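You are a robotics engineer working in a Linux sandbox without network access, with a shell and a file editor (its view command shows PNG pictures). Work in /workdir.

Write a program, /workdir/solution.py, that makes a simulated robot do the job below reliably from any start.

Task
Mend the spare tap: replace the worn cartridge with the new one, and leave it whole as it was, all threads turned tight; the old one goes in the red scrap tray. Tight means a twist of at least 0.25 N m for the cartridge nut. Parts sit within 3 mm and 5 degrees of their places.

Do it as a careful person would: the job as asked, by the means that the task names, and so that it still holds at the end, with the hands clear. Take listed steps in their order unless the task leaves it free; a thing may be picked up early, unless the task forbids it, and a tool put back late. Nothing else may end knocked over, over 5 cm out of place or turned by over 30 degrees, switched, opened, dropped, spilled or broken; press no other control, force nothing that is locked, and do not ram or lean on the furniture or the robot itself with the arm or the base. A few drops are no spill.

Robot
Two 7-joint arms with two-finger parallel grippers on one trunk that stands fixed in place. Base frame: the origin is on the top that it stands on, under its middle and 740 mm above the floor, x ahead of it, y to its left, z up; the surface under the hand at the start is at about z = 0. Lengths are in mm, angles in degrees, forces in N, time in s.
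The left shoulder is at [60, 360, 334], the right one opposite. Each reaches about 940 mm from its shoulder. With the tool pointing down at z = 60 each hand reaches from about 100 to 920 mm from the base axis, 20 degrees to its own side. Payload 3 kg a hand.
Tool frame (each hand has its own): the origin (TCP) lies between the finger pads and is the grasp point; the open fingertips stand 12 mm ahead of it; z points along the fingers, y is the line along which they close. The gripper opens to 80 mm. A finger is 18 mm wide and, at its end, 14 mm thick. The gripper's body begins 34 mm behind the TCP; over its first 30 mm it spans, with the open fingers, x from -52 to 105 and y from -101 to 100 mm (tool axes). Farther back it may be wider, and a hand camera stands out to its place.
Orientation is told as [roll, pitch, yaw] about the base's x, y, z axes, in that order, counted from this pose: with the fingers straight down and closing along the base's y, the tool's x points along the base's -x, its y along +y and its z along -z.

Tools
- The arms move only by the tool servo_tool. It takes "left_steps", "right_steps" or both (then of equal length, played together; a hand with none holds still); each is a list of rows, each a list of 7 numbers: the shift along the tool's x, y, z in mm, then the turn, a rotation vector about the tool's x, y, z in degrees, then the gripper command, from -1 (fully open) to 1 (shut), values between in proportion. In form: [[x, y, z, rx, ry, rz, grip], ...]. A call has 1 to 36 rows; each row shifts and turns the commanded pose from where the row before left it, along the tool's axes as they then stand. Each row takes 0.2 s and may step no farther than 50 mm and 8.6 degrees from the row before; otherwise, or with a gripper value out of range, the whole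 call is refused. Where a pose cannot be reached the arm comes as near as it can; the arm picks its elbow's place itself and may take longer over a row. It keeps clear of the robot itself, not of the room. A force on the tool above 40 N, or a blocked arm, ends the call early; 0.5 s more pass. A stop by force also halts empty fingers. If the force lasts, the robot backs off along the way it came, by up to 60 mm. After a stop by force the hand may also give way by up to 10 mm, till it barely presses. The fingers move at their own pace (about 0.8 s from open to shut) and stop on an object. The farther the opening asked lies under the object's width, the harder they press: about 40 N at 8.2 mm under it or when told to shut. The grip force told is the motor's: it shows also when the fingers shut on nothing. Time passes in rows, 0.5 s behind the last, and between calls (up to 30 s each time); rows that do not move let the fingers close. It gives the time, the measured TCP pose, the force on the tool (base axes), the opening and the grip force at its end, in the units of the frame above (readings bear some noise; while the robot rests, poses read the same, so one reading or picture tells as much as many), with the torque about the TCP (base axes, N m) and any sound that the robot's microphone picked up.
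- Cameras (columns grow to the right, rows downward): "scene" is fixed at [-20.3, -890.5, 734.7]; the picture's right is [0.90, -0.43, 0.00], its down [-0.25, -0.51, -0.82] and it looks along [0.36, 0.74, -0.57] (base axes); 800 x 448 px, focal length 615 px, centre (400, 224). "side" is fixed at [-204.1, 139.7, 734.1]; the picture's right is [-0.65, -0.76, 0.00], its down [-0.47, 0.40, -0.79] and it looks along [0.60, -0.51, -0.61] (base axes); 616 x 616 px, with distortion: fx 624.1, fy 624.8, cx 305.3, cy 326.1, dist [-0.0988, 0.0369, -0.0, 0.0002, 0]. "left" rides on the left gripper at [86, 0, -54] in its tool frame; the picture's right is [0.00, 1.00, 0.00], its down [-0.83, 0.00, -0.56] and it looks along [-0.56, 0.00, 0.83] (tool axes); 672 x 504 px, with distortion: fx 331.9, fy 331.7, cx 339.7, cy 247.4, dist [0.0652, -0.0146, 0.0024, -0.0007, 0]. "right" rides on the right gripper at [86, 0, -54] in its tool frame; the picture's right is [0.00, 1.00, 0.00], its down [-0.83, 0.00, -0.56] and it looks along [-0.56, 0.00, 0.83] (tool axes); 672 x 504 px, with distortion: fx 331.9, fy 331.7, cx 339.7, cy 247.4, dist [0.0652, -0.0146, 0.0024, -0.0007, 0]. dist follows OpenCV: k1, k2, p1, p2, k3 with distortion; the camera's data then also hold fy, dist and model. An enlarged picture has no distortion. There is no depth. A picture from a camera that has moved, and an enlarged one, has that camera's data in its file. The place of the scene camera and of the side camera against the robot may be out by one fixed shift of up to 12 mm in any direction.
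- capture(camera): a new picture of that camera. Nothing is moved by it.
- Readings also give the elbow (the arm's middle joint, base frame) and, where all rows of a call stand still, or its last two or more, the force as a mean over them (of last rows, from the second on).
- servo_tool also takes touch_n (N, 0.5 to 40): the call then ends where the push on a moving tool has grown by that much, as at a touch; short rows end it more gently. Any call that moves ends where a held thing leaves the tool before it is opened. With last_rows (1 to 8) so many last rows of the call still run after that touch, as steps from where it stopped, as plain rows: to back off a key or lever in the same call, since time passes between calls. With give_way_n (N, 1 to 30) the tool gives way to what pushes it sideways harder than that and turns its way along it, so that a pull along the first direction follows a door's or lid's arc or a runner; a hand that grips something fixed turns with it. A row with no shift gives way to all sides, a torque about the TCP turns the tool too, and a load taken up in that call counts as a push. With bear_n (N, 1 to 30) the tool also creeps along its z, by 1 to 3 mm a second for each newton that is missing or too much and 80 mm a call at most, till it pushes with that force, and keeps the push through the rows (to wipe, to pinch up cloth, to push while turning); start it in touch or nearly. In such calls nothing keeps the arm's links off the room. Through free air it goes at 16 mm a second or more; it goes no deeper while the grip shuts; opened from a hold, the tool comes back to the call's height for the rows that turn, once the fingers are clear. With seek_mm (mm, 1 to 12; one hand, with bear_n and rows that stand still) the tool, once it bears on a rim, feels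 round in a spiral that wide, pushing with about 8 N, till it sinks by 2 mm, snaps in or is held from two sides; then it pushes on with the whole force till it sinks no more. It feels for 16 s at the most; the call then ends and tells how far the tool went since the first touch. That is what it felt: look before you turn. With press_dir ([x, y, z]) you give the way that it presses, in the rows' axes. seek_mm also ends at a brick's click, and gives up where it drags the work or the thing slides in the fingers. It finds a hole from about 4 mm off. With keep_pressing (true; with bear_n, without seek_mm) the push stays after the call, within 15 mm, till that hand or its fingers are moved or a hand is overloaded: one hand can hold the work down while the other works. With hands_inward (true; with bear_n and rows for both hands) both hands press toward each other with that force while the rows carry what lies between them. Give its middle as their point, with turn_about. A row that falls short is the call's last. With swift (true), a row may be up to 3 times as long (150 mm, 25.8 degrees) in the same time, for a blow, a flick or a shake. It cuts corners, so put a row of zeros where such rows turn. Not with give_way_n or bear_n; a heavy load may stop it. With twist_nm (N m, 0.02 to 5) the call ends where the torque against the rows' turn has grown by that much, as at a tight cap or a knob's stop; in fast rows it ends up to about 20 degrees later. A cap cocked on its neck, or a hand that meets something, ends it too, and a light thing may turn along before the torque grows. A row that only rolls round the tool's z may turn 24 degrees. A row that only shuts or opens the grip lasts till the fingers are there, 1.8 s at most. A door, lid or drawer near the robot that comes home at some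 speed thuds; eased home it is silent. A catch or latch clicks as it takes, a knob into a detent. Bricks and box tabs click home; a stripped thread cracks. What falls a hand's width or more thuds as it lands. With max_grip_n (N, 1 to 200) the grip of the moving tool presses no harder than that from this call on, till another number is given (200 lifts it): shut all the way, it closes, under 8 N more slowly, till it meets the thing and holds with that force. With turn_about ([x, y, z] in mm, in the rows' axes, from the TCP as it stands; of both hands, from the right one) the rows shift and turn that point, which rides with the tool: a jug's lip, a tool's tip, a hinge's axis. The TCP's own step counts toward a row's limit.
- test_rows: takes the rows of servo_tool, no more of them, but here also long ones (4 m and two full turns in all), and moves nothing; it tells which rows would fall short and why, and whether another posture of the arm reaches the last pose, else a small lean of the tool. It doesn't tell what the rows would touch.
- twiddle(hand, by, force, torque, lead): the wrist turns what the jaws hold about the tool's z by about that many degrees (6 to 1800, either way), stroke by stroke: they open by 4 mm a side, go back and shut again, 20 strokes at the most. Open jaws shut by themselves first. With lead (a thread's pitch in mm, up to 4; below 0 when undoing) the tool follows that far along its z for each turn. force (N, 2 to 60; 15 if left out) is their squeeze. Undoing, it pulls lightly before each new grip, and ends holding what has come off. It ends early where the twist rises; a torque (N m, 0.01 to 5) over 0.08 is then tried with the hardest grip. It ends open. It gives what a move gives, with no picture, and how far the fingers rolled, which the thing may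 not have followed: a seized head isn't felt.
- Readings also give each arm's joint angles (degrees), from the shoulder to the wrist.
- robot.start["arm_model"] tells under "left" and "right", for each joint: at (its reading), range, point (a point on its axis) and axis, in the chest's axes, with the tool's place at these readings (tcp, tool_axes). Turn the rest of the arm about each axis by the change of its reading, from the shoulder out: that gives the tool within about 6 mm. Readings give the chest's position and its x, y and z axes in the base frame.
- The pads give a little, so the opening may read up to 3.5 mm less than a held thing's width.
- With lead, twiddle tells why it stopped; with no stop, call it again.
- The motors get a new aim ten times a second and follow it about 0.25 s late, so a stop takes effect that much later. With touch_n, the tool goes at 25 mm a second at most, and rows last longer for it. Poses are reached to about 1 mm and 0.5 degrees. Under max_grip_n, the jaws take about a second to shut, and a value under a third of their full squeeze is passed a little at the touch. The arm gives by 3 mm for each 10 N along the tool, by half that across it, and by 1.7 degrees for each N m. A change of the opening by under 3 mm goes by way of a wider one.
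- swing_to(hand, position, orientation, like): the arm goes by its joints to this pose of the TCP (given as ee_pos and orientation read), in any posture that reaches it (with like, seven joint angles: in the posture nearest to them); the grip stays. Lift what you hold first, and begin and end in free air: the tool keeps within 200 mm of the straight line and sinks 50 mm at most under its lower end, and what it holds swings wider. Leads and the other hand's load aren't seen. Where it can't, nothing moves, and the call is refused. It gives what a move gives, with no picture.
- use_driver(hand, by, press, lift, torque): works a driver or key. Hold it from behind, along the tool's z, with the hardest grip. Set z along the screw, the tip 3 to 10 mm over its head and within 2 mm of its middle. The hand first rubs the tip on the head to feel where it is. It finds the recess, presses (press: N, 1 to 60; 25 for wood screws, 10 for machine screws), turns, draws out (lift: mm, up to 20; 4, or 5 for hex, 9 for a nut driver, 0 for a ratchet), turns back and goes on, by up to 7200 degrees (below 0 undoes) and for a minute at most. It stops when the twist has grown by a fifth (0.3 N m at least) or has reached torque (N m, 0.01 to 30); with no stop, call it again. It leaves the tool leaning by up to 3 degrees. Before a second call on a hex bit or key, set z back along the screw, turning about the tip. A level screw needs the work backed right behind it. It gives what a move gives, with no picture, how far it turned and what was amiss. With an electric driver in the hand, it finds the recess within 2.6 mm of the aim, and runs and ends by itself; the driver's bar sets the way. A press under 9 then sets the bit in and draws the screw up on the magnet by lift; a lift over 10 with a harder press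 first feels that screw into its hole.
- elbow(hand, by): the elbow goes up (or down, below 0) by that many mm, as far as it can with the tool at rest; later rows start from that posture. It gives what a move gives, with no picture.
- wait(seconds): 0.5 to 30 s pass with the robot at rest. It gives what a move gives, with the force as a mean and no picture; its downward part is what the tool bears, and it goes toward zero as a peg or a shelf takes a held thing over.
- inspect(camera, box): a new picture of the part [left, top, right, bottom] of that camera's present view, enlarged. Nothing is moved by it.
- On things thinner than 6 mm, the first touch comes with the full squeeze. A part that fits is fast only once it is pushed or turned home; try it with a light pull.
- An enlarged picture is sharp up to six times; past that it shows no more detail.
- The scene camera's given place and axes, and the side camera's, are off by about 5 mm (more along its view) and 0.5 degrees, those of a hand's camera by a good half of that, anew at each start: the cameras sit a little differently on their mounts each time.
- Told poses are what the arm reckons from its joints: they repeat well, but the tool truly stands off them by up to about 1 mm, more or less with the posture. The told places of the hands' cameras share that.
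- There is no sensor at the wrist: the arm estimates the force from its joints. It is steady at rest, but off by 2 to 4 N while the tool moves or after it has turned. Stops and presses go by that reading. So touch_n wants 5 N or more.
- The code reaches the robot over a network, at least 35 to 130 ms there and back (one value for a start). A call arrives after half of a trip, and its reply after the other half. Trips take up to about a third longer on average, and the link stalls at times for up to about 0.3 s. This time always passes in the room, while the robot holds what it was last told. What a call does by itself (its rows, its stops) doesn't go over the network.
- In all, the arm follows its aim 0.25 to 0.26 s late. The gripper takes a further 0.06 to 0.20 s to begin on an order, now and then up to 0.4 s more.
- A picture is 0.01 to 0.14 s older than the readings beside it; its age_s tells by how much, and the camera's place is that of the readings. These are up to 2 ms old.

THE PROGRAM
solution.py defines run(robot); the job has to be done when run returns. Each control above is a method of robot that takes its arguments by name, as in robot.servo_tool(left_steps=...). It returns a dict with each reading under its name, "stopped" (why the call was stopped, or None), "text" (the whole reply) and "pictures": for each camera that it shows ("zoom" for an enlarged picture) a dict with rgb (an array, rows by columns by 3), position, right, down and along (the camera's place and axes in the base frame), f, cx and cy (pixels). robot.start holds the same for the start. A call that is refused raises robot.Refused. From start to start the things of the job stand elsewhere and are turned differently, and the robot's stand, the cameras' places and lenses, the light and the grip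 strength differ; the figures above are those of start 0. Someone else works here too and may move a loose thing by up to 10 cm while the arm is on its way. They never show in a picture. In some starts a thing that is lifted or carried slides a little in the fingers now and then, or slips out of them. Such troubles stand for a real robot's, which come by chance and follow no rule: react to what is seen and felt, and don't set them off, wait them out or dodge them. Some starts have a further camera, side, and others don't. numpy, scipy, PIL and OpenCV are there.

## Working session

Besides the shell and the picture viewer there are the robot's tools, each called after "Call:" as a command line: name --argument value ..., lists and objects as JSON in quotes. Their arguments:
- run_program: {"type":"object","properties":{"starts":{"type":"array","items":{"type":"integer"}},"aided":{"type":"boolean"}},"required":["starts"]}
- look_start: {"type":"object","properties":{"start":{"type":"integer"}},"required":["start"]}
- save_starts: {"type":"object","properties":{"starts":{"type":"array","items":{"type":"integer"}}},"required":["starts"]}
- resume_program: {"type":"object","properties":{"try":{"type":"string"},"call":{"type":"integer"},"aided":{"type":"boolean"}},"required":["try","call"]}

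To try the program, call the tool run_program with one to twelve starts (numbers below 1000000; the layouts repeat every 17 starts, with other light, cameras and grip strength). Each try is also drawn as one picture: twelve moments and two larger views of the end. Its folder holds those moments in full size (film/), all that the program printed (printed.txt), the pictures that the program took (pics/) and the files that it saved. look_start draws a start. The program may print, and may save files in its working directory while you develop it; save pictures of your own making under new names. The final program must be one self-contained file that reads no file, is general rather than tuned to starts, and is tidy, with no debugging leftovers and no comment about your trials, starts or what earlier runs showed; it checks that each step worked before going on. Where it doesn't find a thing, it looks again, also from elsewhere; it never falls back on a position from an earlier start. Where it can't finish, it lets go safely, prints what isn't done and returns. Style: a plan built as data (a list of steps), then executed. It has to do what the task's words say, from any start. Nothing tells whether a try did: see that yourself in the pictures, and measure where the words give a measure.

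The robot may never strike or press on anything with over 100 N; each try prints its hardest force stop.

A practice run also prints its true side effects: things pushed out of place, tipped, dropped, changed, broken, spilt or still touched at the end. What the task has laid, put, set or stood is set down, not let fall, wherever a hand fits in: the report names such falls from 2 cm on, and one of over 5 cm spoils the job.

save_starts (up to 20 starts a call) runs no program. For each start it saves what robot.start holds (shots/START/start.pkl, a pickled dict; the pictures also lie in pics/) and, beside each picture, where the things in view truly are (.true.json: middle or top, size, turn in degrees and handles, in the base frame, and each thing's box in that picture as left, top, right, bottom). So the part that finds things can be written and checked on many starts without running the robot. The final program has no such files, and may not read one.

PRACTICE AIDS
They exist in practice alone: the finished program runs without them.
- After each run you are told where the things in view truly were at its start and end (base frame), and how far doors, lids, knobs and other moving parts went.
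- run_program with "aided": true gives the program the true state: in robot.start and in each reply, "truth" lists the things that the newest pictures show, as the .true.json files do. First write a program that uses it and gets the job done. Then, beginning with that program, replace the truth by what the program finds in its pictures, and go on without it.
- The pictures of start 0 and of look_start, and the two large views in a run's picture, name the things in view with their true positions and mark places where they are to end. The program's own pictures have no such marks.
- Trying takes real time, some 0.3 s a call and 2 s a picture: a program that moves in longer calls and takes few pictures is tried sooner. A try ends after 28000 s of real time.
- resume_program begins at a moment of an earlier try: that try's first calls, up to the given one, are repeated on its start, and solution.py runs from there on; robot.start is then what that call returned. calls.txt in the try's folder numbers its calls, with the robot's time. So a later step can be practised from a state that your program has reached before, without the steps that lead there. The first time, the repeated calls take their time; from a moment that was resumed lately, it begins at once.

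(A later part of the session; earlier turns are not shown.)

```bash
cd /workdir && awk '/screw the cartridge nut tight/{f=1} f' runs/019_start16/log.txt | grep -v "? fails" | cut -c1-250 | head -110
```

```text
screw the cartridge nut tight
      . move view_from 36  [322.0, -127.7, 362.1] [0.3, 28.0, -45.0] lag [-0.2, 0.8, 0.2] F [-1.0, -0.0, -0.0] Tz 0.04 w 80.0 0.1 ['clock: 510.7']
      . move view_from 7  [287.8, -253.7, 362.0] [0.1, 28.0, -45.0] lag [-0.3, 0.3, 0.1] F [-1.0, 0.0, -0.0] Tz 0.17 w 80.0 0.1 ['clock: 512.7']
   picture 42 bench [([377.0, -162.0, 12.0], 44.0, 0)]
   tray [286.0, -106.0, 0.0] yaw 10.0 tilt 0.0
   still lever True 0.52
   still dome True 0.67
   still cartridge nut True 0.85
   still worn cartridge True 0.69
      . move go_to_first 14  [378.2, -162.7, 88.8] [0.1, -0.1, 5.0] lag [0.1, 0.1, 0.3] F [-1.0, 1.0, -2.0] Tz -0.03 w 80.0 0.0 ['clock: 517.2']
   picture 43 confirm cartridge nut [([377.0, -162.0, 12.0], 44.0, 0)]
   locate cartridge nut OK [378.1, -162.7, 0.0] yaw 169.8 tilt 0.0 share 0.84 ev 119 0.1s
      . fingers grasp 1  [378.3, -162.7, 88.8] [0.1, -0.1, 4.9] lag [0.2, 0.1, 0.2] F [-1.0, 1.0, -2.0] Tz -0.02 w 69.0 0.1 ['clock: 518.5']
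      . move grasp 2  [378.3, -163.0, 68.3] [0.1, -0.1, 4.9] lag [0.2, -0.3, -0.2] F [-2.0, 1.0, -0.0] Tz 0.0 w 69.0 0.1 ['clock: 519.5']
      . feel grasp 13 {'touch_n': 9} [377.8, -162.8, 18.9] [0.1, -0.1, 4.9] lag [-0.3, -0.1, 0.4] F [1.0, 1.0, -0.0] Tz 0.08 w 69.0 0.1 ['clock: 522.7']
      . fingers shut_on 1  [377.7, -162.8, 18.7] [0.1, -0.1, 4.9] lag [-0.4, -0.1, 0.2] F [1.0, 1.0, 0.0] Tz 0.04 w 48.6 31.1 ['clock: 524.4']
      . move pick_up 4  [378.7, -162.3, 49.0] [0.1, -0.1, 4.9] lag [0.6, 0.4, 0.5] F [0.0, -1.0, -3.0] Tz -0.08 w 48.6 31.1 ['clock: 525.8']
      . move put_on_tap 26  [185.9, -250.9, 167.4] [0.2, -0.1, -104.2] lag [0.0, -0.3, -0.3] F [2.0, -1.0, -1.0] Tz 0.04 w 48.6 31.0 ['clock: 531.8']
   picture 44 hold cartridge nut [([186.0, -250.0, 160.0], -65.0, 0)]
   locate cartridge nut OK [186.5, -252.2, 148.9] yaw 60.8 tilt 1.1 share 0.92 ev 108 0.2s
   hold cartridge nut [0.8, 0.8, -18.5] yaw 165.0 tilt 0.1
   seat cartridge nut [0.4, -0.3, 0.0] yaw 0.0 tilt 0.0 share 0.61 stroke [-174. -104.]
      . move put_on_tap 4  [185.7, -250.1, 147.2] [0.2, -0.1, -104.2] lag [0.1, 0.3, -0.3] F [2.0, -2.0, 0.0] Tz 0.05 w 48.6 30.7 ['clock: 533.8']
      . feel put_on_tap 14 {'touch_n': 10} [185.5, -250.3, 98.6] [0.2, -0.1, -104.2] lag [-0.1, 0.1, 4.1] F [-0.0, -1.0, 1.0] Tz 0.06 w 48.6 31.2 ['clock: 537.4', 'stopped in row 14 (left hand): the force on the tool changed by as much as was asked; 
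      . feel put_on_tap 2 {'touch_n': 10} [185.5, -250.3, 98.7] [0.2, -0.1, -104.2] lag [-0.1, 0.1, 4.2] F [0.0, -1.0, 0.0] Tz 0.02 w 48.6 31.2 ['clock: 538.8', 'stopped in row 2 (left hand): the force on the tool changed by as much as was asked; the
      . regrip_nut screw_down 4  [185.8, -251.4, 98.9] [0.2, -0.1, -104.2] lag [-0.1, -0.4, -0.1] F [-0.0, 0.0, -1.0] Tz 0.02 w 60.6 0.1 ['clock: 540.4']
      . move regrip_nut 1  [185.8, -251.4, 98.9] [0.2, -0.1, -104.2] lag [-0.1, -0.4, -0.1] F [-0.0, 0.0, -1.0] Tz 0.03 w 60.6 0.0 ['clock: 541.1']
      . regrip_nut screw_down 1  [185.9, -251.4, 98.9] [0.2, -0.1, -104.2] lag [0.0, -0.4, -0.1] F [-0.0, 0.0, -1.0] Tz 0.05 w 60.6 0.0 ['clock: 542.0']
      . fingers shut_on 1  [185.2, -251.1, 98.7] [0.1, -0.1, -104.3] lag [-0.7, -0.1, -0.3] F [-0.0, 1.0, -1.0] Tz 0.06 w 48.6 31.6 ['clock: 543.5']
      . screw_down put_on_tap 5 {'twist_nm': 0.55} [184.3, -250.1, 98.0] [0.0, 0.1, -174.1] lag [-1.6, 0.9, 0.2] F [-3.0, 4.0, 2.0] Tz -0.17 w 48.6 31.3 ['clock: 545.0']
      . regrip_nut screw_down 7  [186.2, -251.3, 99.0] [0.0, 0.0, -103.8] lag [0.3, -0.3, 0.4] F [0.0, 0.0, -0.0] Tz -0.13 w 60.6 0.0 ['clock: 547.7']
      . move regrip_nut 1  [186.1, -251.2, 98.9] [0.0, 0.0, -104.2] lag [0.2, -0.2, 0.3] F [0.0, 0.0, -0.0] Tz -0.09 w 60.6 0.0 ['clock: 548.5']
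      . regrip_nut screw_down 1  [186.1, -251.2, 98.9] [0.0, 0.0, -104.2] lag [0.2, -0.2, 0.3] F [0.0, 0.0, -0.0] Tz -0.11 w 60.6 0.1 ['clock: 549.3']
      . fingers shut_on 1  [185.3, -251.1, 98.6] [0.0, 0.0, -104.3] lag [-0.6, -0.1, -0.0] F [-0.0, 0.0, 0.0] Tz -0.17 w 48.8 30.6 ['clock: 551.0']
      . screw_down put_on_tap 5 {'twist_nm': 0.55} [184.5, -250.0, 98.4] [-0.1, 0.1, -174.1] lag [-1.4, 1.0, 1.0] F [-2.0, 3.0, 3.0] Tz -0.05 w 48.8 31.1 ['clock: 552.6']
      . regrip_nut screw_down 7  [186.3, -250.5, 98.1] [0.2, -0.2, -103.8] lag [0.4, 0.5, -0.1] F [-1.0, 1.0, -0.0] Tz 0.12 w 60.8 0.1 ['clock: 555.2']
      . move regrip_nut 1  [185.7, -250.9, 98.0] [0.1, -0.2, -104.3] lag [-0.2, 0.1, -0.2] F [-0.0, 1.0, 0.0] Tz 0.08 w 60.8 0.0 ['clock: 556.1']
      . regrip_nut screw_down 1  [185.7, -250.9, 98.0] [0.1, -0.2, -104.3] lag [-0.2, 0.1, -0.2] F [-0.0, 1.0, 0.0] Tz 0.09 w 60.8 0.1 ['clock: 556.9']
      . fingers shut_on 1  [185.4, -250.8, 98.0] [0.2, -0.2, -104.3] lag [-0.5, 0.2, -0.2] F [0.0, 1.0, 0.0] Tz 0.07 w 49.0 31.1 ['clock: 558.6']
      . screw_down put_on_tap 5 {'twist_nm': 0.55} [184.8, -250.1, 97.6] [0.1, 0.0, -174.2] lag [-1.1, 0.9, 0.6] F [0.0, 2.0, 4.0] Tz -0.04 w 49.0 30.3 ['clock: 560.2']
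      . regrip_nut screw_down 7  [185.6, -251.5, 98.0] [0.1, -0.1, -103.6] lag [-0.3, -0.5, 0.2] F [0.0, -1.0, 1.0] Tz -0.05 w 60.9 0.1 ['clock: 562.9']
      . move regrip_nut 1  [185.9, -251.3, 97.7] [0.1, -0.1, -104.1] lag [0.0, -0.3, -0.1] F [0.0, -0.0, 0.0] Tz -0.08 w 60.9 0.1 ['clock: 563.7']
      . regrip_nut screw_down 1  [186.0, -251.3, 97.7] [0.1, -0.1, -104.1] lag [0.1, -0.3, -0.1] F [0.0, -0.0, 0.0] Tz -0.06 w 60.9 0.0 ['clock: 564.6']
      . fingers shut_on 1  [185.3, -251.2, 97.7] [0.0, -0.1, -104.1] lag [-0.6, -0.2, -0.1] F [0.0, -1.0, -0.0] Tz -0.04 w 49.0 30.8 ['clock: 566.3']
      . screw_down put_on_tap 5 {'twist_nm': 0.55} [184.5, -249.9, 97.3] [-0.1, 0.0, -174.2] lag [-1.4, 1.1, 0.7] F [-3.0, 2.0, 4.0] Tz -0.07 w 49.0 30.6 ['clock: 567.9']
      . regrip_nut screw_down 7  [185.4, -251.1, 97.5] [-0.1, -0.1, -103.7] lag [-0.5, -0.1, 0.1] F [0.0, 1.0, 0.0] Tz -0.03 w 60.9 0.2 ['clock: 570.5']
      . move regrip_nut 1  [185.4, -251.1, 97.4] [-0.1, -0.1, -104.2] lag [-0.5, -0.1, -0.0] F [0.0, 1.0, 0.0] Tz 0.0 w 60.9 0.2 ['clock: 571.3']
      . regrip_nut screw_down 1  [185.3, -251.1, 97.4] [-0.1, -0.1, -104.2] lag [-0.6, -0.1, -0.0] F [1.0, 1.0, 0.0] Tz 0.0 w 60.9 0.0 ['clock: 572.1']
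      . fingers shut_on 1  [185.6, -250.7, 97.1] [-0.2, 0.0, -104.3] lag [-0.3, 0.3, -0.3] F [-1.0, 4.0, 1.0] Tz 0.09 w 48.7 30.7 ['clock: 573.9']
      . screw_down put_on_tap 5 {'twist_nm': 0.55} [184.7, -249.9, 96.8] [-0.1, 0.1, -174.0] lag [-1.2, 1.1, 0.6] F [-2.0, 4.0, 4.0] Tz 0.04 w 48.7 30.9 ['clock: 575.4']
      . regrip_nut screw_down 7  [185.9, -251.1, 96.9] [0.2, 0.1, -103.8] lag [0.0, -0.1, -0.2] F [-0.0, 1.0, -1.0] Tz 0.03 w 60.7 0.0 ['clock: 578.2']
      . move regrip_nut 1  [185.9, -251.0, 97.0] [0.2, 0.1, -104.1] lag [0.0, 0.0, -0.1] F [-1.0, 1.0, -1.0] Tz 0.05 w 60.7 0.0 ['clock: 579.0']
      . regrip_nut screw_down 1  [185.9, -251.0, 97.0] [0.2, 0.1, -104.1] lag [0.0, 0.0, -0.1] F [-1.0, 1.0, -1.0] Tz 0.04 w 60.7 0.2 ['clock: 579.8']
      . fingers shut_on 1  [185.5, -250.9, 97.1] [0.2, 0.1, -104.1] lag [-0.4, 0.1, 0.0] F [-1.0, -0.0, -0.0] Tz 0.03 w 48.6 30.9 ['clock: 581.3']
      . screw_down put_on_tap 5 {'twist_nm': 0.55} [184.8, -250.1, 96.7] [0.1, 0.2, -174.3] lag [-1.1, 0.9, 0.8] F [-2.0, 4.0, 5.0] Tz -0.07 w 48.6 30.9 ['clock: 582.9']
      . regrip_nut screw_down 7  [185.5, -251.0, 96.4] [0.1, 0.1, -103.9] lag [-0.4, 0.0, -0.3] F [-1.0, 1.0, 1.0] Tz -0.02 w 60.6 0.0 ['clock: 585.5']
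      . move regrip_nut 1  [186.0, -251.0, 96.5] [0.1, 0.2, -104.2] lag [0.1, 0.0, -0.2] F [-0.0, 0.0, 1.0] Tz -0.05 w 60.6 0.1 ['clock: 586.3']
      . regrip_nut screw_down 1  [186.0, -251.0, 96.5] [0.1, 0.2, -104.3] lag [0.1, 0.0, -0.2] F [-0.0, -0.0, 1.0] Tz -0.03 w 60.6 0.0 ['clock: 587.1']
      . fingers shut_on 1  [185.3, -250.8, 96.5] [0.0, 0.1, -103.9] lag [-0.6, 0.2, -0.2] F [-3.0, -1.0, 2.0] Tz -0.07 w 48.4 31.4 ['clock: 588.6']
      . screw_down put_on_tap 5 {'twist_nm': 0.55} [184.5, -250.1, 96.2] [0.0, 0.3, -174.1] lag [-1.4, 0.9, 0.7] F [-3.0, 3.0, 1.0] Tz 0.06 w 48.3 31.1 ['clock: 590.3']
      . regrip_nut screw_down 7  [185.8, -251.6, 96.5] [0.0, -0.1, -103.9] lag [-0.1, -0.6, 0.2] F [0.0, 1.0, -0.0] Tz -0.03 w 61.3 0.1 ['clock: 592.9']
      . move regrip_nut 1  [185.8, -251.5, 96.4] [0.0, -0.1, -104.0] lag [-0.1, -0.5, 0.1] F [-0.0, 0.0, -0.0] Tz 0.07 w 61.3 0.0 ['clock: 593.7']
      . regrip_nut screw_down 1  [185.9, -251.5, 96.4] [0.0, -0.1, -104.1] lag [0.0, -0.5, 0.1] F [-0.0, 0.0, -1.0] Tz 0.06 w 61.3 0.2 ['clock: 594.5']
      . fingers shut_on 1  [185.4, -251.4, 96.3] [-0.1, -0.1, -104.1] lag [-0.5, -0.4, 0.0] F [-3.0, -2.0, -0.0] Tz 0.06 w 48.1 30.9 ['clock: 595.7']
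      . screw_down put_on_tap 5 {'twist_nm': 0.55} [184.2, -250.1, 96.2] [-0.1, 0.0, -174.3] lag [-1.7, 0.9, 1.1] F [-2.0, 2.0, 4.0] Tz -0.23 w 48.1 31.2 ['clock: 597.3']
      . regrip_nut screw_down 7  [185.7, -251.6, 95.3] [0.2, -0.2, -103.9] lag [-0.2, -0.6, -0.6] F [-0.0, 1.0, -0.0] Tz -0.26 w 61.0 0.1 ['clock: 599.9']
      . move regrip_nut 1  [186.5, -251.0, 95.5] [0.2, -0.2, -104.0] lag [0.6, 0.0, -0.4] F [1.0, 0.0, -0.0] Tz -0.12 w 61.0 0.0 ['clock: 600.7']
      . regrip_nut screw_down 1  [186.5, -251.1, 95.4] [0.2, -0.2, -104.0] lag [0.6, -0.1, -0.5] F [1.0, 0.0, -0.0] Tz -0.11 w 61.0 0.1 ['clock: 601.5']
      . fingers shut_on 1  [185.3, -251.5, 95.5] [0.2, -0.3, -104.1] lag [-0.6, -0.5, -0.4] F [-1.0, -0.0, -1.0] Tz 0.03 w 48.4 31.4 ['clock: 603.2']
      . screw_down put_on_tap 5 {'twist_nm': 0.55} [184.2, -250.3, 95.3] [0.1, 0.0, -174.0] lag [-1.7, 0.7, 0.6] F [-3.0, -1.0, 2.0] Tz -0.02 w 48.4 31.2 ['clock: 604.8']
      . regrip_nut screw_down 7  [185.6, -251.3, 95.4] [0.1, 0.0, -103.7] lag [-0.3, -0.3, -0.1] F [-2.0, -1.0, 1.0] Tz -0.01 w 61.4 0.0 ['clock: 607.0']
      . move regrip_nut 1  [185.8, -251.1, 95.2] [0.1, 0.0, -104.2] lag [-0.1, -0.1, -0.3] F [-2.0, -1.0, 1.0] Tz -0.06 w 61.4 0.0 ['clock: 607.8']
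      . regrip_nut screw_down 1  [185.8, -251.1, 95.2] [0.1, 0.0, -104.2] lag [-0.1, -0.1, -0.3] F [-2.0, -1.0, 1.0] Tz -0.07 w 61.4 0.0 ['clock: 608.6']
      . fingers shut_on 1  [185.4, -251.0, 95.2] [0.1, 0.0, -104.2] lag [-0.5, 0.0, -0.3] F [-2.0, -1.0, 2.0] Tz -0.04 w 48.6 31.0 ['clock: 610.3']
      . screw_down put_on_tap 5 {'twist_nm': 0.55} [184.6, -250.1, 94.9] [0.0, 0.1, -174.4] lag [-1.3, 0.9, 0.6] F [-2.0, 2.0, 2.0] Tz -0.22 w 48.6 31.1 ['clock: 611.9']
      . regrip_nut screw_down 7  [185.3, -251.4, 95.2] [0.0, 0.0, -103.7] lag [-0.6, -0.4, 0.1] F [2.0, 1.0, -2.0] Tz -0.11 w 60.6 0.1 ['clock: 614.7']
      . move regrip_nut 1  [185.5, -251.3, 95.1] [0.0, 0.1, -104.1] lag [-0.4, -0.3, -0.0] F [2.0, 1.0, -2.0] Tz -0.15 w 60.6 0.0 ['clock: 615.5']
      . regrip_nut screw_down 1  [186.4, -250.9, 95.4] [0.0, 0.1, -104.1] lag [0.5, 0.1, 0.3] F [2.0, 1.0, -2.0] Tz -0.2 w 60.6 0.1 ['clock: 616.3']
      . fingers shut_on 1  [185.4, -250.8, 95.3] [0.0, 0.1, -104.2] lag [-0.5, 0.2, 0.2] F [2.0, 2.0, -0.0] Tz -0.12 w 48.7 30.9 ['clock: 617.8']
      . screw_down put_on_tap 5 {'twist_nm': 0.55} [184.9, -250.0, 94.9] [-0.1, -0.1, -174.0] lag [-1.0, 1.0, 1.0] F [-3.0, 1.0, 3.0] Tz -0.08 w 48.7 31.1 ['clock: 619.4']
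      . regrip_nut screw_down 7  [186.1, -251.2, 94.9] [0.0, 0.0, -103.7] lag [0.2, -0.2, 0.2] F [-0.0, 1.0, 1.0] Tz -0.01 w 60.7 0.0 ['clock: 622.0']
      . move regrip_nut 1  [185.8, -251.1, 94.5] [0.0, 0.0, -104.1] lag [-0.1, -0.1, -0.2] F [0.0, 0.0, 0.0] Tz 0.0 w 60.7 0.0 ['clock: 622.9']
      . regrip_nut screw_down 1  [185.8, -251.1, 94.5] [0.0, 0.0, -104.1] lag [-0.1, -0.1, -0.2] F [0.0, 0.0, 0.0] Tz -0.01 w 60.7 0.0 ['clock: 623.7']
      . fingers shut_on 1  [185.5, -250.9, 94.7] [0.0, -0.1, -104.2] lag [-0.4, 0.1, -0.0] F [-3.0, -2.0, 0.0] Tz 0.04 w 48.8 31.2 ['clock: 625.4']
      . screw_down put_on_tap 5 {'twist_nm': 0.55} [184.9, -250.0, 94.1] [-0.1, 0.0, -174.0] lag [-1.0, 1.0, 0.6] F [-2.0, 0.0, 3.0] Tz -0.04 w 49.0 30.9 ['clock: 627.0']
      . regrip_nut screw_down 7  [186.0, -251.3, 94.7] [0.0, -0.1, -103.7] lag [0.1, -0.3, 0.4] F [-1.0, -1.0, -1.0] Tz 0.0 w 60.9 0.1 ['clock: 629.6']
      . move regrip_nut 1  [186.1, -251.1, 94.5] [0.0, -0.1, -104.2] lag [0.2, -0.1, 0.2] F [-1.0, -0.0, -1.0] Tz 0.04 w 60.9 0.1 ['clock: 630.4']
      . regrip_nut screw_down 1  [186.1, -251.1, 94.5] [0.0, -0.1, -104.2] lag [0.2, -0.1, 0.2] F [-1.0, -0.0, -1.0] Tz 0.01 w 60.9 0.1 ['clock: 631.2']
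      . fingers shut_on 1  [185.5, -251.0, 94.4] [0.0, 0.0, -104.2] lag [-0.4, 0.0, 0.1] F [-1.0, 1.0, 0.0] Tz -0.03 w 49.0 31.0 ['clock: 632.9']
      . screw_down put_on_tap 5 {'twist_nm': 0.55} [184.6, -249.9, 93.9] [-0.1, 0.1, -174.0] lag [-1.3, 1.1, 0.8] F [-2.0, 0.0, 4.0] Tz -0.13 w 49.0 30.5 ['clock: 634.5']
      . regrip_nut screw_down 7  [186.0, -251.2, 94.1] [0.0, 0.0, -103.7] lag [0.1, -0.2, 0.2] F [0.0, -1.0, 0.0] Tz -0.11 w 60.9 0.0 ['clock: 637.3']
      . move regrip_nut 1  [186.0, -251.1, 94.1] [0.0, 0.0, -104.1] lag [0.1, -0.1, 0.2] F [-0.0, -1.0, 1.0] Tz 0.02 w 60.9 0.1 ['clock: 638.1']
      . regrip_nut screw_down 1  [186.0, -251.1, 94.1] [0.0, 0.0, -104.1] lag [0.1, -0.1, 0.2] F [-0.0, -1.0, 1.0] Tz 0.01 w 60.9 0.1 ['clock: 639.0']
      . fingers shut_on 1  [185.3, -250.9, 94.1] [0.0, 0.0, -104.1] lag [-0.6, 0.1, 0.2] F [0.0, 0.0, 2.0] Tz 0.01 w 48.8 31.1 ['clock: 640.7']
      . screw_down put_on_tap 5 {'twist_nm': 0.55} [184.8, -250.0, 93.7] [-0.1, 0.1, -174.2] lag [-1.1, 1.0, 1.0] F [-1.0, 4.0, 6.0] Tz -0.09 w 48.8 30.6 ['clock: 642.3']
      . regrip_nut screw_down 7  [185.4, -251.0, 94.3] [0.0, 0.1, -103.6] lag [-0.5, 0.0, 0.7] F [0.0, 1.0, -2.0] Tz -0.07 w 60.8 0.1 ['clock: 644.9']
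      . move regrip_nut 1  [185.6, -250.9, 94.0] [0.0, 0.1, -104.0] lag [-0.3, 0.1, 0.4] F [0.0, 0.0, -2.0] Tz -0.03 w 60.8 0.0 ['clock: 645.7']
      . regrip_nut screw_down 1  [185.6, -250.9, 94.0] [0.0, 0.1, -104.0] lag [-0.3, 0.1, 0.4] F [0.0, 0.0, -2.0] Tz -0.05 w 60.8 0.1 ['clock: 646.5']
      . fingers shut_on 1  [185.3, -250.8, 94.0] [0.0, 0.1, -104.0] lag [-0.6, 0.2, 0.4] F [1.0, -1.0, -2.0] Tz -0.05 w 48.6 31.4 ['clock: 648.0']
      . screw_down put_on_tap 5 {'twist_nm': 0.55} [184.6, -250.2, 93.6] [-0.1, 0.2, -174.2] lag [-1.3, 0.8, 1.2] F [-2.0, 4.0, 5.0] Tz -0.07 w 48.6 31.2 ['clock: 649.6']
      . regrip_nut screw_down 7  [185.6, -251.2, 93.0] [0.0, 0.1, -103.6] lag [-0.3, -0.2, -0.2] F [-0.0, 1.0, 1.0] Tz 0.07 w 60.6 0.1 ['clock: 651.8']
      . move regrip_nut 1  [185.9, -251.1, 92.9] [0.0, 0.1, -104.1] lag [0.0, -0.1, -0.3] F [-0.0, 1.0, 1.0] Tz 0.01 w 60.6 0.0 ['clock: 652.6']
      . regrip_nut screw_down 1  [185.9, -251.1, 92.9] [0.0, 0.1, -104.1] lag [0.0, -0.1, -0.3] F [-0.0, 1.0, 1.0] Tz -0.02 w 60.6 0.0 ['clock: 653.4']
      . fingers shut_on 1  [185.5, -251.0, 92.9] [-0.1, 0.1, -104.1] lag [-0.4, 0.0, -0.3] F [-2.0, -0.0, 1.0] Tz -0.05 w 48.4 30.8 ['clock: 654.9']
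      . screw_down put_on_tap 5 {'twist_nm': 0.55} [185.8, -250.1, 92.4] [0.1, 0.2, -173.2] lag [-0.1, 0.9, 0.4] F [-2.0, 2.0, 3.0] Tz 0.41 w 48.3 30.4 ['clock: 656.5']
      . regrip_nut screw_down 7  [185.9, -251.0, 93.0] [0.1, 0.0, -103.6] lag [0.0, 0.0, 0.0] F [-1.0, -0.0, -0.0] Tz -0.07 w 61.3 0.1 ['clock: 658.9']
      . move regrip_nut 1  [186.1, -250.9, 93.0] [0.1, 0.0, -104.0] lag [0.2, 0.1, 0.0] F [-1.0, -1.0, -0.0] Tz -0.05 w 61.3 0.2 ['clock: 659.8']
      . regrip_nut screw_down 1  [186.1, -250.9, 93.0] [0.1, 0.0, -104.0] lag [0.2, 0.1, 0.0] F [-1.0, -1.0, -1.0] Tz -0.08 w 61.3 0.0 ['clock: 660.5']
      . fingers shut_on 1  [185.5, -250.8, 92.9] [0.1, 0.1, -104.1] lag [-0.4, 0.2, -0.1] F [-2.0, -0.0, -1.0] Tz 0.21 w 48.1 31.2 ['clock: 662.1']
      . screw_down put_on_tap 5 {'twist_nm': 0.55} [185.4, -250.2, 91.7] [-0.1, 0.0, -173.4] lag [-0.5, 0.8, -0.1] F [-2.0, 2.0, 1.0] Tz 0.59 w 48.2 31.2 ['clock: 664.0']
```

```bash
cd /workdir && awk '/screw the cartridge nut tight/{f=1} f' runs/019_start16/log.txt | grep -v "? fails" | cut -c1-230 | sed -n '111,150p'
```

```text
      . regrip_nut screw_down 7  [185.4, -250.6, 93.4] [0.1, -0.2, -103.6] lag [-0.5, 0.4, 0.4] F [1.0, -1.0, -0.0] Tz -0.11 w 61.2 0.1 ['clock: 666.2']
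      . move regrip_nut 1  [185.4, -250.5, 93.2] [0.0, -0.1, -104.1] lag [-0.5, 0.5, 0.2] F [1.0, -1.0, -0.0] Tz 0.0 w 61.2 0.1 ['clock: 667.1']
      . regrip_nut screw_down 1  [185.3, -250.5, 93.2] [0.0, -0.1, -104.1] lag [-0.6, 0.5, 0.2] F [1.0, -1.0, 0.0] Tz -0.01 w 61.2 0.0 ['clock: 667.9']
      . fingers shut_on 1  [185.4, -251.2, 93.0] [0.0, -0.2, -104.2] lag [-0.5, -0.2, 0.0] F [-3.0, -2.0, 0.0] Tz 0.15 w 48.1 30.9 ['clock: 669.6']
      . screw_down put_on_tap 5 {'twist_nm': 0.55} [186.2, -249.8, 91.6] [0.1, -0.1, -173.3] lag [0.3, 1.2, -0.2] F [-0.0, 3.0, 2.0] Tz 0.38 w 48.1 30.8 ['clock: 671.7']
      . regrip_nut screw_down 7  [185.5, -251.0, 93.5] [0.1, -0.2, -103.7] lag [-0.4, 0.0, 0.5] F [0.0, -0.0, -0.0] Tz -0.1 w 61.0 0.1 ['clock: 674.0']
      . move regrip_nut 1  [185.6, -250.9, 93.3] [0.1, -0.2, -104.0] lag [-0.3, 0.1, 0.3] F [0.0, -1.0, 0.0] Tz -0.18 w 61.0 0.2 ['clock: 674.8']
      . regrip_nut screw_down 1  [185.6, -250.9, 93.3] [0.1, -0.2, -104.0] lag [-0.3, 0.1, 0.3] F [0.0, -1.0, 0.0] Tz -0.22 w 61.0 0.1 ['clock: 675.6']
      . fingers shut_on 1  [185.5, -250.8, 93.4] [0.1, -0.2, -104.1] lag [-0.4, 0.2, 0.4] F [-3.0, -2.0, 0.0] Tz -0.14 w 48.2 31.2 ['clock: 677.4']
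      . screw_down put_on_tap 5 {'twist_nm': 0.55} [185.4, -250.6, 91.9] [-0.1, -0.2, -116.2] lag [-0.5, 0.4, 0.1] F [-1.0, -1.0, 0.0] Tz 0.25 w 49.0 31.2 ['clock: 678.6', 'stopped in row 4 (left hand): the torque grew by the amou
      . regrip_nut screw_down 4  [186.2, -251.6, 93.5] [-0.1, -0.2, -103.9] lag [0.3, -0.6, 0.5] F [0.0, 1.0, -0.0] Tz 0.34 w 60.9 0.1 ['clock: 680.2']
      . move regrip_nut 1  [186.3, -251.6, 93.4] [-0.1, -0.2, -103.8] lag [0.4, -0.6, 0.4] F [-0.0, 1.0, -0.0] Tz 0.36 w 60.9 0.0 ['clock: 681.0']
      . regrip_nut screw_down 1  [186.3, -251.6, 93.4] [-0.1, -0.2, -103.8] lag [0.4, -0.6, 0.4] F [-0.0, 1.0, -0.0] Tz 0.4 w 60.9 0.0 ['clock: 681.9']
      . fingers shut_on 1  [185.4, -250.5, 93.3] [-0.1, -0.1, -104.0] lag [-0.5, 0.5, 0.3] F [-2.0, 4.0, 1.0] Tz 0.2 w 48.2 31.0 ['clock: 683.4']
      . screw_down put_on_tap 5 {'twist_nm': 0.55} [184.5, -250.1, 91.7] [0.0, -0.2, -173.6] lag [-1.4, 0.9, -0.1] F [-1.0, 6.0, 0.0] Tz -0.06 w 48.1 31.1 ['clock: 685.4']
      . regrip_nut screw_down 7  [186.1, -251.6, 94.2] [0.1, -0.2, -103.5] lag [0.2, -0.6, 1.2] F [0.0, -1.0, 0.0] Tz -0.08 w 61.0 0.1 ['clock: 688.0']
      . move regrip_nut 1  [185.8, -251.6, 94.2] [0.0, -0.2, -103.9] lag [-0.1, -0.6, 1.2] F [0.0, -0.0, -0.0] Tz -0.08 w 61.0 0.1 ['clock: 688.8']
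      . regrip_nut screw_down 1  [185.7, -251.4, 92.8] [0.0, -0.2, -103.9] lag [-0.2, -0.4, -0.2] F [1.0, -1.0, 1.0] Tz -0.09 w 61.0 0.0 ['clock: 689.6']
      . fingers shut_on 1  [185.5, -250.6, 92.6] [0.0, -0.2, -104.2] lag [-0.4, 0.4, -0.4] F [0.0, -1.0, 0.0] Tz 0.03 w 48.3 30.9 ['clock: 692.1']
      . screw_down put_on_tap 5 {'twist_nm': 0.55} [184.8, -250.6, 93.1] [0.2, 0.0, -134.5] lag [-1.1, 0.4, 1.3] F [1.0, -0.0, 0.0] Tz -0.01 w 48.7 31.1 ['clock: 693.5', 'stopped in row 4 (left hand): the torque grew by the amount
      . regrip_nut screw_down 5  [186.3, -251.2, 91.6] [0.1, 0.0, -104.1] lag [0.4, -0.2, -1.4] F [0.0, -1.0, -0.0] Tz -0.02 w 60.6 0.0 ['clock: 696.0']
      . move regrip_nut 1  [186.2, -251.3, 91.7] [0.2, 0.0, -104.1] lag [0.3, -0.3, -1.3] F [0.0, -1.0, -0.0] Tz 0.04 w 60.6 0.1 ['clock: 696.9']
      . regrip_nut screw_down 1  [186.2, -251.3, 91.7] [0.2, 0.0, -104.1] lag [0.3, -0.3, -1.3] F [0.0, -1.0, -1.0] Tz 0.04 w 60.6 0.1 ['clock: 697.7']
      . fingers shut_on 1  [185.6, -250.4, 92.5] [0.1, 0.0, -104.3] lag [-0.3, 0.6, -0.5] F [-2.0, 3.0, 2.0] Tz -0.09 w 48.3 30.9 ['clock: 699.4']
      . screw_down put_on_tap 5 {'twist_nm': 0.55} [185.1, -250.4, 91.8] [-0.1, 0.2, -132.3] lag [-0.8, 0.6, 0.0] F [2.0, 1.0, 1.0] Tz 0.02 w 48.5 31.0 ['clock: 700.7', 'stopped in row 4 (left hand): the torque grew by the amount 
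      . fingers let_go 1  [185.8, -250.5, 91.9] [-0.1, 0.2, -129.4] lag [0.7, -0.1, 0.1] F [2.0, 2.0, 0.0] Tz 0.21 w 68.6 0.0 ['clock: 702.0']
      . move let_go 5  [186.0, -250.6, 161.7] [-0.1, 0.1, -129.4] lag [1.0, 0.1, -0.1] F [0.0, 1.0, -2.0] Tz -0.08 w 68.6 0.1 ['clock: 703.5']
      . fingers let_go 1  [185.5, -249.8, 161.6] [-0.1, 0.1, -129.4] lag [0.2, 0.8, -0.2] F [0.0, 2.0, -1.0] Tz -0.18 w 79.6 0.0 ['clock: 704.5']
   picture 45 confirm cartridge nut [([185.0, -250.0, 85.0], -84.0, 0)]
   locate cartridge nut OK [185.9, -250.9, 74.0] yaw -28.1 tilt 0.0 share 0.93 ev 110 0.1s
press the dome on
      . move view_from 22  [267.5, -248.9, 361.9] [-0.2, 27.9, -42.1] lag [0.1, 5.1, -0.0] F [0.0, 3.0, -2.0] Tz 0.31 w 79.6 0.1 ['clock: 710.2']
   picture 46 bench [([126.0, -116.0, 22.0], -10.0, 0)]
   tray [288.0, -106.0, 0.0] yaw 10.0 tilt 0.0
   still lever True 0.55
   still dome True 0.71
   still worn cartridge True 0.74
      . move go_to_first 15  [119.6, -122.0, 101.2] [0.0, 0.0, -66.9] lag [-7.0, -4.4, -0.3] F [1.0, 3.0, -0.0] Tz 0.1 w 79.6 0.1 ['clock: 714.7']
   picture 47 confirm dome [([126.0, -116.0, 22.0], -10.0, 0)]
   locate dome OK [127.1, -117.2, 0.0] yaw 80.1 tilt 0.0 share 0.89 ev 130 0.1s
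```

```bash
cd /workdir && grep -n "? fails" runs/019_start16/log.txt | cut -c1-170 | awk -F: '{print $1": "$2$3$4}' | awk 'NR%3==1' ; grep -n -v "^      [.?]" runs/019_start16/log.txt | sed -n '20,95p' | cut -c1-170
```

```text
42:       ? fails left hand would fall short row 6, 7, 8, 9, 10, 12, 13 (row 6 the arm would meet the robot's body; short by 0.0 mm and 28.0 degrees; no clear posture
45:       ? fails left hand would fall short row 8, 9, 12 (row 8 the arm would meet the robot's body; short by 0.0 mm and 40.0 degrees; no clear posture reaches the l
48:       ? fails left hand would fall short row 6, 9 (row 6 the arm would meet the robot's body; short by 0.0 mm and 5.0 degrees; no clear posture reaches the last p
57:       ? fails left hand would fall short row 3, 4, 5, 6, 7, 8 (row 3 the arm would meet the other arm; short by 53.0 mm and 41.0 degrees; another posture of the a
248:       ? fails left hand would fall short row 3, 4, 5, 6, 7, 8 (row 3 the arm would meet the other arm; short by 35.0 mm and 26.0 degrees; another posture of the a
281:       ? fails left hand would fall short row 3, 4, 5, 6 (row 3 the arm would meet the other arm; short by 210.0 mm and 22.0 degrees; no clear posture reaches the 
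284:       ? fails left hand would fall short row 7, 8 (row 7 the arm would meet the robot's body; short by 36.0 mm and 0.0 degrees; no clear posture reaches the last 
287:       ? fails left hand would fall short row 3, 4, 5, 6 (row 3 the arm would meet the other arm; short by 102.0 mm and 27.0 degrees; no clear posture reaches the 
290:       ? fails left hand would fall short row 6, 7, 8, 9 (row 6 the arm would meet the other arm; short by 72.0 mm and 0.0 degrees; no clear posture reaches the la
293:       ? fails left hand would fall short row 3, 4, 5, 6 (row 3 the arm would meet the robot's body; short by 36.0 mm and 9.0 degrees; no clear posture reaches the
296:       ? fails left hand would fall short row 5, 6, 7, 8 (row 5 the arm would meet the robot's body; short by 87.0 mm and 0.0 degrees; no clear posture reaches the
299:       ? fails left hand would fall short row 3, 4, 5, 6, 7 (row 3 the arm would meet the other arm; short by 125.0 mm and 41.0 degrees; no clear posture reaches t
302:       ? fails left hand would fall short row 5, 6, 7, 8 (row 5 the arm would meet the other arm; short by 57.0 mm and 0.0 degrees; no clear posture reaches the la
305:       ? fails left hand would fall short row 3, 4, 5, 6 (row 3 the arm would meet the other arm; short by 211.0 mm and 24.0 degrees; no clear posture reaches the 
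308:       ? fails left hand would fall short row 7, 8, 9, 10 (row 7 the arm would meet the other arm; short by 64.0 mm and 0.0 degrees; no clear posture reaches the l
311:       ? fails left hand would fall short row 2, 3, 4, 5, 6 (row 2 the arm would meet the other arm; short by 57.0 mm and 15.0 degrees; no clear posture reaches th
314:       ? fails left hand would fall short row 7, 8, 9, 10 (row 7 the arm would meet the robot's body; short by 16.0 mm and 0.0 degrees; no clear posture reaches th
317:       ? fails left hand would fall short row 3, 4, 5, 6 (row 3 the arm would meet the other arm; short by 172.0 mm and 37.0 degrees; no clear posture reaches the 
320:       ? fails left hand would fall short row 5, 6, 7, 8 (row 5 the arm would meet the other arm; short by 64.0 mm and 0.0 degrees; no clear posture reaches the la
323:       ? fails left hand would fall short row 2, 3, 4, 5, 6, 7 (row 2 the arm would meet the other arm; short by 9.0 mm and 3.0 degrees; no clear posture reaches t
326:       ? fails left hand would fall short row 7, 8 (row 7 the arm would meet the robot's body; short by 16.0 mm and 0.0 degrees; no clear posture reaches the last 
398:       ? fails left hand would fall short row 3, 4, 5, 6 (row 3 the arm would meet the other arm; short by 38.0 mm and 27.0 degrees; another posture of the arm rea
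35:   places new cartridge [[89.0, -226.0, 20.0], [185.0, -206.0, 20.0], [653.0, -246.0, 20.0], [625.0, -82.0, 20.0]]
37:   picture 13 examine new cartridge [([86.0, -229.0, 33.0], 58.0, 0)]
39:   picture 14 examine new cartridge [([86.0, -229.0, 33.0], 58.0, 0)]
40:   locate new cartridge OK [84.7, -230.2, 0.8] yaw 148.2 tilt 0.8 share 0.90 ev 354 5.9s
41:find room to turn the nut
50:pull the lever off
54:   picture 15 bench [([213.0, -250.0, 121.0], -90.0, 0)]
55:   tray [288.0, -108.0, 0.0] yaw 10.0 tilt 0.0
56:   still new cartridge True 0.70
60:   picture 16 confirm lever [([213.0, -250.0, 121.0], -90.0, 0)]
61:   locate lever OK [184.8, -251.0, 108.0] yaw 0.9 tilt 0.0 share 0.79 ev 152 0.7s
69:   picture 17 hold lever [([307.0, -327.0, 53.0], 90.0, 0)]
70:   locate lever OK [336.3, -327.5, 41.3] yaw -179.6 tilt 0.3 share 0.85 ev 106 1.0s
71:   hold lever [0.6, -0.3, -16.3] yaw 179.6 tilt 0.2
77:   picture 18 confirm lever [([308.0, -328.0, 13.0], 90.0, 0)]
78:   locate lever OK [336.5, -328.4, 0.0] yaw 179.0 tilt 0.0 share 0.79 ev 148 0.7s
79:pull the dome off
81:   picture 19 bench [([185.0, -250.0, 84.0], -90.0, 0)]
82:   tray [288.0, -106.0, 0.0] yaw 10.0 tilt 0.0
83:   still new cartridge True 0.76
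84:   still lever True 0.54
88:   picture 20 confirm dome [([185.0, -250.0, 84.0], -90.0, 0)]
89:   locate dome OK [185.7, -251.0, 62.0] yaw -0.1 tilt 0.0 share 0.85 ev 104 0.1s
96:   picture 21 hold dome [([126.0, -116.0, 61.0], -10.0, 0)]
97:   locate dome OK [126.7, -116.7, 39.8] yaw 80.2 tilt 0.3 share 0.84 ev 88 0.3s
98:   hold dome [1.7, 0.7, -30.5] yaw -179.9 tilt 0.2
104:   picture 22 confirm dome [([126.0, -116.0, 22.0], -10.0, 0)]
105:   locate dome OK [126.6, -117.6, 0.0] yaw 80.1 tilt 0.0 share 0.86 ev 120 0.1s
106:unscrew the cartridge nut
108:   picture 23 bench [([185.0, -250.0, 85.0], -90.0, 0)]
109:   tray [288.0, -106.0, 0.0] yaw 10.0 tilt 0.0
110:   still new cartridge True 0.76
111:   still lever True 0.54
112:   still dome True 0.76
116:   picture 24 confirm cartridge nut [([185.0, -250.0, 85.0], -90.0, 0)]
117:   locate cartridge nut OK [185.7, -251.0, 74.0] yaw -0.1 tilt 0.0 share 0.93 ev 112 0.1s
230:   picture 25 hold cartridge nut [([378.0, -162.0, 55.0], 45.0, 8)]
231:   locate cartridge nut OK [380.9, -162.3, 44.1] yaw 169.9 tilt 8.2 share 0.91 ev 101 0.3s
232:   hold cartridge nut [1.5, -0.3, -18.5] yaw 174.1 tilt 0.2
238:   picture 26 confirm cartridge nut [([377.0, -162.0, 12.0], 44.0, 0)]
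239:   locate cartridge nut OK [378.1, -162.8, 0.0] yaw 169.8 tilt 0.0 share 0.80 ev 108 0.1s
240:put the worn cartridge in the scrap tray
242:   picture 27 bench [([184.0, -250.0, 91.0], -90.0, 0)]
243:   tray [288.0, -106.0, 0.0] yaw 10.0 tilt 0.0
244:   still new cartridge True 0.74
245:   still lever True 0.56
246:   still dome True 0.68
247:   still cartridge nut True 0.87
251:   picture 28 confirm worn cartridge [([184.0, -250.0, 91.0], -90.0, 0)]
252:   locate worn cartridge OK [185.4, -251.7, 58.0] yaw 91.7 tilt 0.0 share 0.85 ev 144 0.8s
259:   picture 29 hold worn cartridge [([284.0, -107.0, 77.0], -88.0, 0)]
260:   locate worn cartridge OK [285.8, -108.1, 44.9] yaw -58.2 tilt 0.8 share 0.89 ev 97 0.7s
261:   hold worn cartridge [0.9, 0.9, -60.9] yaw 90.0 tilt 0.1
262:   tray [284.0, -108.0, 0.0] yaw 10.0 tilt 0.0
268:   picture 30 confirm worn cartridge [([285.0, -107.0, 37.0], -88.0, 0)]
269:   locate worn cartridge OK [286.8, -108.2, 4.0] yaw 1.7 tilt 0.0 share 0.82 ev 138 0.7s
270:put the new cartridge in
272:   picture 31 bench [([86.0, -229.0, 33.0], 58.0, 0)]
273:   tray [288.0, -106.0, 0.0] yaw 10.0 tilt 0.0
274:   still new cartridge True 0.74
275:   still lever True 0.52
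276:   still dome True 0.69
277:   still cartridge nut True 0.87
278:   still worn cartridge True 0.70
329:   picture 32 confirm new cartridge [([86.0, -229.0, 33.0], 58.0, 0)]
330:   locate new cartridge OK [85.8, -230.5, 0.0] yaw 147.7 tilt 0.0 share 0.87 ev 144 0.6s
338:   picture 33 hold new cartridge [([320.0, -210.0, 76.0], -108.0, 8)]
339:   locate new cartridge OK [324.1, -213.8, 44.4] yaw -12.2 tilt 8.0 share 0.85 ev 83 0.7s
340:   hold new cartridge [-49.4, 0.9, -38.0] yaw -125.5 tilt 45.3
347:   picture 34 confirm new cartridge [([323.0, -212.0, 33.0], -109.0, 0)]
348:   locate new cartridge OK [324.4, -211.9, 0.0] yaw -112.9 tilt 0.0 share 0.88 ev 153 0.6s
350:   picture 35 confirm new cartridge [([323.0, -212.0, 33.0], -109.0, 0)]
351:   locate new cartridge OK [325.0, -212.7, 0.0] yaw -18.9 tilt 0.0 share 0.81 ev 133 0.6s
358:   picture 36 hold new cartridge [([184.0, -251.0, 142.0], -90.0, 0)]
359:   locate new cartridge OK [184.6, -252.0, 108.7] yaw -59.2 tilt 0.4 share 0.87 ev 96 0.7s
360:   hold new cartridge [1.2, 1.0, -61.7] yaw 90.0 tilt 0.0
```

```bash
cd /workdir && sed -n '222,237p;327,346p' runs/019_start16/log.txt | cut -c1-200
```

```text
      . regrip_nut unscrew 7  [186.3, -251.3, 99.1] [0.0, 0.1, -174.7] lag [0.4, -0.3, 0.3] F [-1.0, -1.0, -1.0] Tz 0.08 w 61.2 0.1 ['clock: 327.2']
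      . move regrip_nut 1  [186.0, -251.1, 98.8] [0.0, 0.1, -174.2] lag [0.1, -0.1, -0.0] F [-0.0, -1.0, -0.0] Tz 0.03 w 61.2 0.1 ['clock: 328.0']
      . regrip_nut unscrew 1  [186.0, -251.1, 98.8] [0.0, 0.1, -174.2] lag [0.1, -0.1, -0.0] F [-0.0, -1.0, -1.0] Tz 0.05 w 61.2 0.1 ['clock: 328.8']
      . fingers shut_on 1  [185.9, -250.0, 98.6] [-0.2, 0.1, -174.2] lag [0.0, 1.0, -0.2] F [-1.0, 4.0, 0.0] Tz 0.01 w 48.5 31.1 ['clock: 330.5']
      . unscrew pick_up 5  [185.6, -250.0, 99.1] [0.0, -0.1, -104.1] lag [-0.3, 1.0, -0.9] F [-2.0, 2.0, -2.0] Tz 0.08 w 48.5 30.8 ['clock: 332.1']
      . unscrew pick_up 2  [185.7, -250.9, 103.2] [0.0, -0.2, -104.1] lag [-0.2, 0.1, 0.2] F [-2.0, -0.0, -3.0] Tz -0.17 w 48.5 31.0 ['clock: 333.2']
      . move pick_up 7  [185.9, -251.5, 160.7] [0.0, -0.3, -104.2] lag [0.0, -0.5, -0.0] F [-2.0, -2.0, -4.0] Tz 0.0 w 48.5 30.7 ['clock: 335.2']
      . move go_to_first 26  [377.4, -161.8, 61.9] [0.0, -8.0, -4.2] lag [-0.6, 0.1, 0.1] F [-2.0, 1.0, -4.0] Tz 0.15 w 48.5 31.5 ['clock: 344.4']
   picture 25 hold cartridge nut [([378.0, -162.0, 55.0], 45.0, 8)]
   locate cartridge nut OK [380.9, -162.3, 44.1] yaw 169.9 tilt 8.2 share 0.91 ev 101 0.3s
   hold cartridge nut [1.5, -0.3, -18.5] yaw 174.1 tilt 0.2
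      . move set_down 4  [377.1, -161.8, 32.2] [0.1, -7.9, -4.3] lag [-0.8, 0.1, 0.4] F [-2.0, 1.0, -4.0] Tz -0.14 w 48.5 30.9 ['clock: 346.2']
      . feel set_down 5 {'touch_n': 7} [378.0, -162.4, 21.6] [0.1, -7.8, -4.3] lag [0.1, -0.5, 1.8] F [0.0, -0.0, 3.0] Tz -0.09 w 48.5 31.1 ['clock: 347.8']
      . fingers let_go 1  [377.6, -161.9, 20.0] [0.1, -7.8, -4.3] lag [-0.3, -0.0, 0.2] F [-0.0, -1.0, 0.0] Tz 0.0 w 69.5 0.2 ['clock: 349.0']
      . move let_go 5  [368.3, -160.7, 89.0] [0.1, -7.8, -4.2] lag [0.0, 0.5, -0.2] F [-0.0, -1.0, -2.0] Tz 0.05 w 69.5 0.1 ['clock: 350.6']
      . fingers let_go 1  [368.2, -160.7, 89.4] [0.0, -7.9, -4.2] lag [-0.1, 0.3, 0.3] F [0.0, -1.0, -2.0] Tz 0.13 w 80.0 0.1 ['clock: 351.6']
      ? fails left hand would fall short: row 2, 3, 4, 5, 6 (row 2: the arm would meet the other arm; short by 78.0 mm and 19.0 degrees; another posture of the arm 
      . move go_to_first 31  [73.2, -182.0, 111.6] [0.2, -44.8, -76.7] lag [-0.3, -0.5, 0.1] F [1.0, 1.0, -2.0] Tz -0.38 w 79.5 0.1 ['clock: 407.9']
   picture 32 confirm new cartridge [([86.0, -229.0, 33.0], 58.0, 0)]
   locate new cartridge OK [85.8, -230.5, 0.0] yaw 147.7 tilt 0.0 share 0.87 ev 144 0.6s
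      . fingers grasp 1  [73.6, -181.9, 111.5] [0.2, -44.8, -77.2] lag [0.2, -0.2, -0.0] F [0.0, 1.0, -3.0] Tz -0.31 w 28.8 0.1 ['clock: 410.0']
      . move grasp 2  [77.7, -195.9, 96.6] [0.4, -45.2, -77.8] lag [-0.4, 0.1, -0.8] F [-1.0, 3.0, -2.0] Tz -0.33 w 28.8 0.1 ['clock: 411.0']
      . feel grasp 13 {'touch_n': 9} [85.9, -230.1, 62.2] [0.4, -45.2, -77.7] lag [0.1, 0.4, 0.2] F [-0.0, -2.0, 1.0] Tz 0.14 w 28.8 0.1 ['clock: 414.2']
      . fingers shut_on 1  [86.0, -230.1, 62.5] [0.3, -45.3, -77.7] lag [0.2, 0.4, 0.5] F [-1.0, -3.0, 1.0] Tz 0.16 w 11.6 30.6 ['clock: 415.4']
      . move pick_up 4  [86.1, -230.6, 92.9] [0.4, -45.2, -77.8] lag [0.3, -0.1, 0.9] F [1.0, -2.0, -1.0] Tz -0.14 w 11.6 31.2 ['clock: 416.8']
      . move go_to_first 36  [315.8, -199.4, 168.2] [0.0, -37.4, 123.3] lag [0.4, -0.1, 0.9] F [0.0, -2.0, 2.0] Tz 0.06 w 11.6 30.6 ['clock: 425.9']
      . move go_to_first 4  [316.1, -199.6, 104.6] [0.1, -37.3, 122.7] lag [0.2, -0.3, 0.5] F [1.0, -2.0, 3.0] Tz 0.22 w 11.6 31.1 ['clock: 427.3']
   picture 33 hold new cartridge [([320.0, -210.0, 76.0], -108.0, 8)]
   locate new cartridge OK [324.1, -213.8, 44.4] yaw -12.2 tilt 8.0 share 0.85 ev 83 0.7s
   hold new cartridge [-49.4, 0.9, -38.0] yaw -125.5 tilt 45.3
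      . move set_down 4  [316.6, -199.1, 72.8] [0.0, -37.2, 122.7] lag [0.6, 0.3, 0.4] F [1.0, -4.0, 2.0] Tz 0.29 w 11.6 31.4 ['clock: 429.5']
      . feel set_down 5 {'touch_n': 7} [316.4, -199.1, 63.3] [0.1, -37.2, 122.7] lag [0.4, 0.3, 2.9] F [-1.0, 0.0, 0.0] Tz -0.24 w 11.6 30.8 ['clock: 431.4', 'stopped in row 5 (left hand): the force o
      . feel set_down 1 {'touch_n': 7} [316.8, -199.3, 63.3] [0.1, -37.2, 122.7] lag [0.8, 0.1, 2.9] F [0.0, 1.0, 1.0] Tz 0.23 w 11.6 30.8 ['clock: 432.6', 'stopped in row 1 (left hand): the force on 
      . fingers let_go 1  [316.8, -199.3, 63.2] [0.1, -37.2, 122.7] lag [0.8, 0.0, -0.1] F [0.0, 1.0, 0.0] Tz 0.19 w 28.5 0.0 ['clock: 433.8']
      . move let_go 5  [339.2, -234.8, 118.9] [0.2, -37.2, 122.7] lag [0.3, 0.3, -0.1] F [1.0, -1.0, -2.0] Tz -0.09 w 28.5 0.1 ['clock: 435.4']
      . fingers let_go 1  [339.3, -234.7, 119.2] [0.1, -37.2, 122.7] lag [0.3, 0.3, 0.2] F [0.0, -1.0, -2.0] Tz -0.06 w 79.8 0.0 ['clock: 436.8']
```

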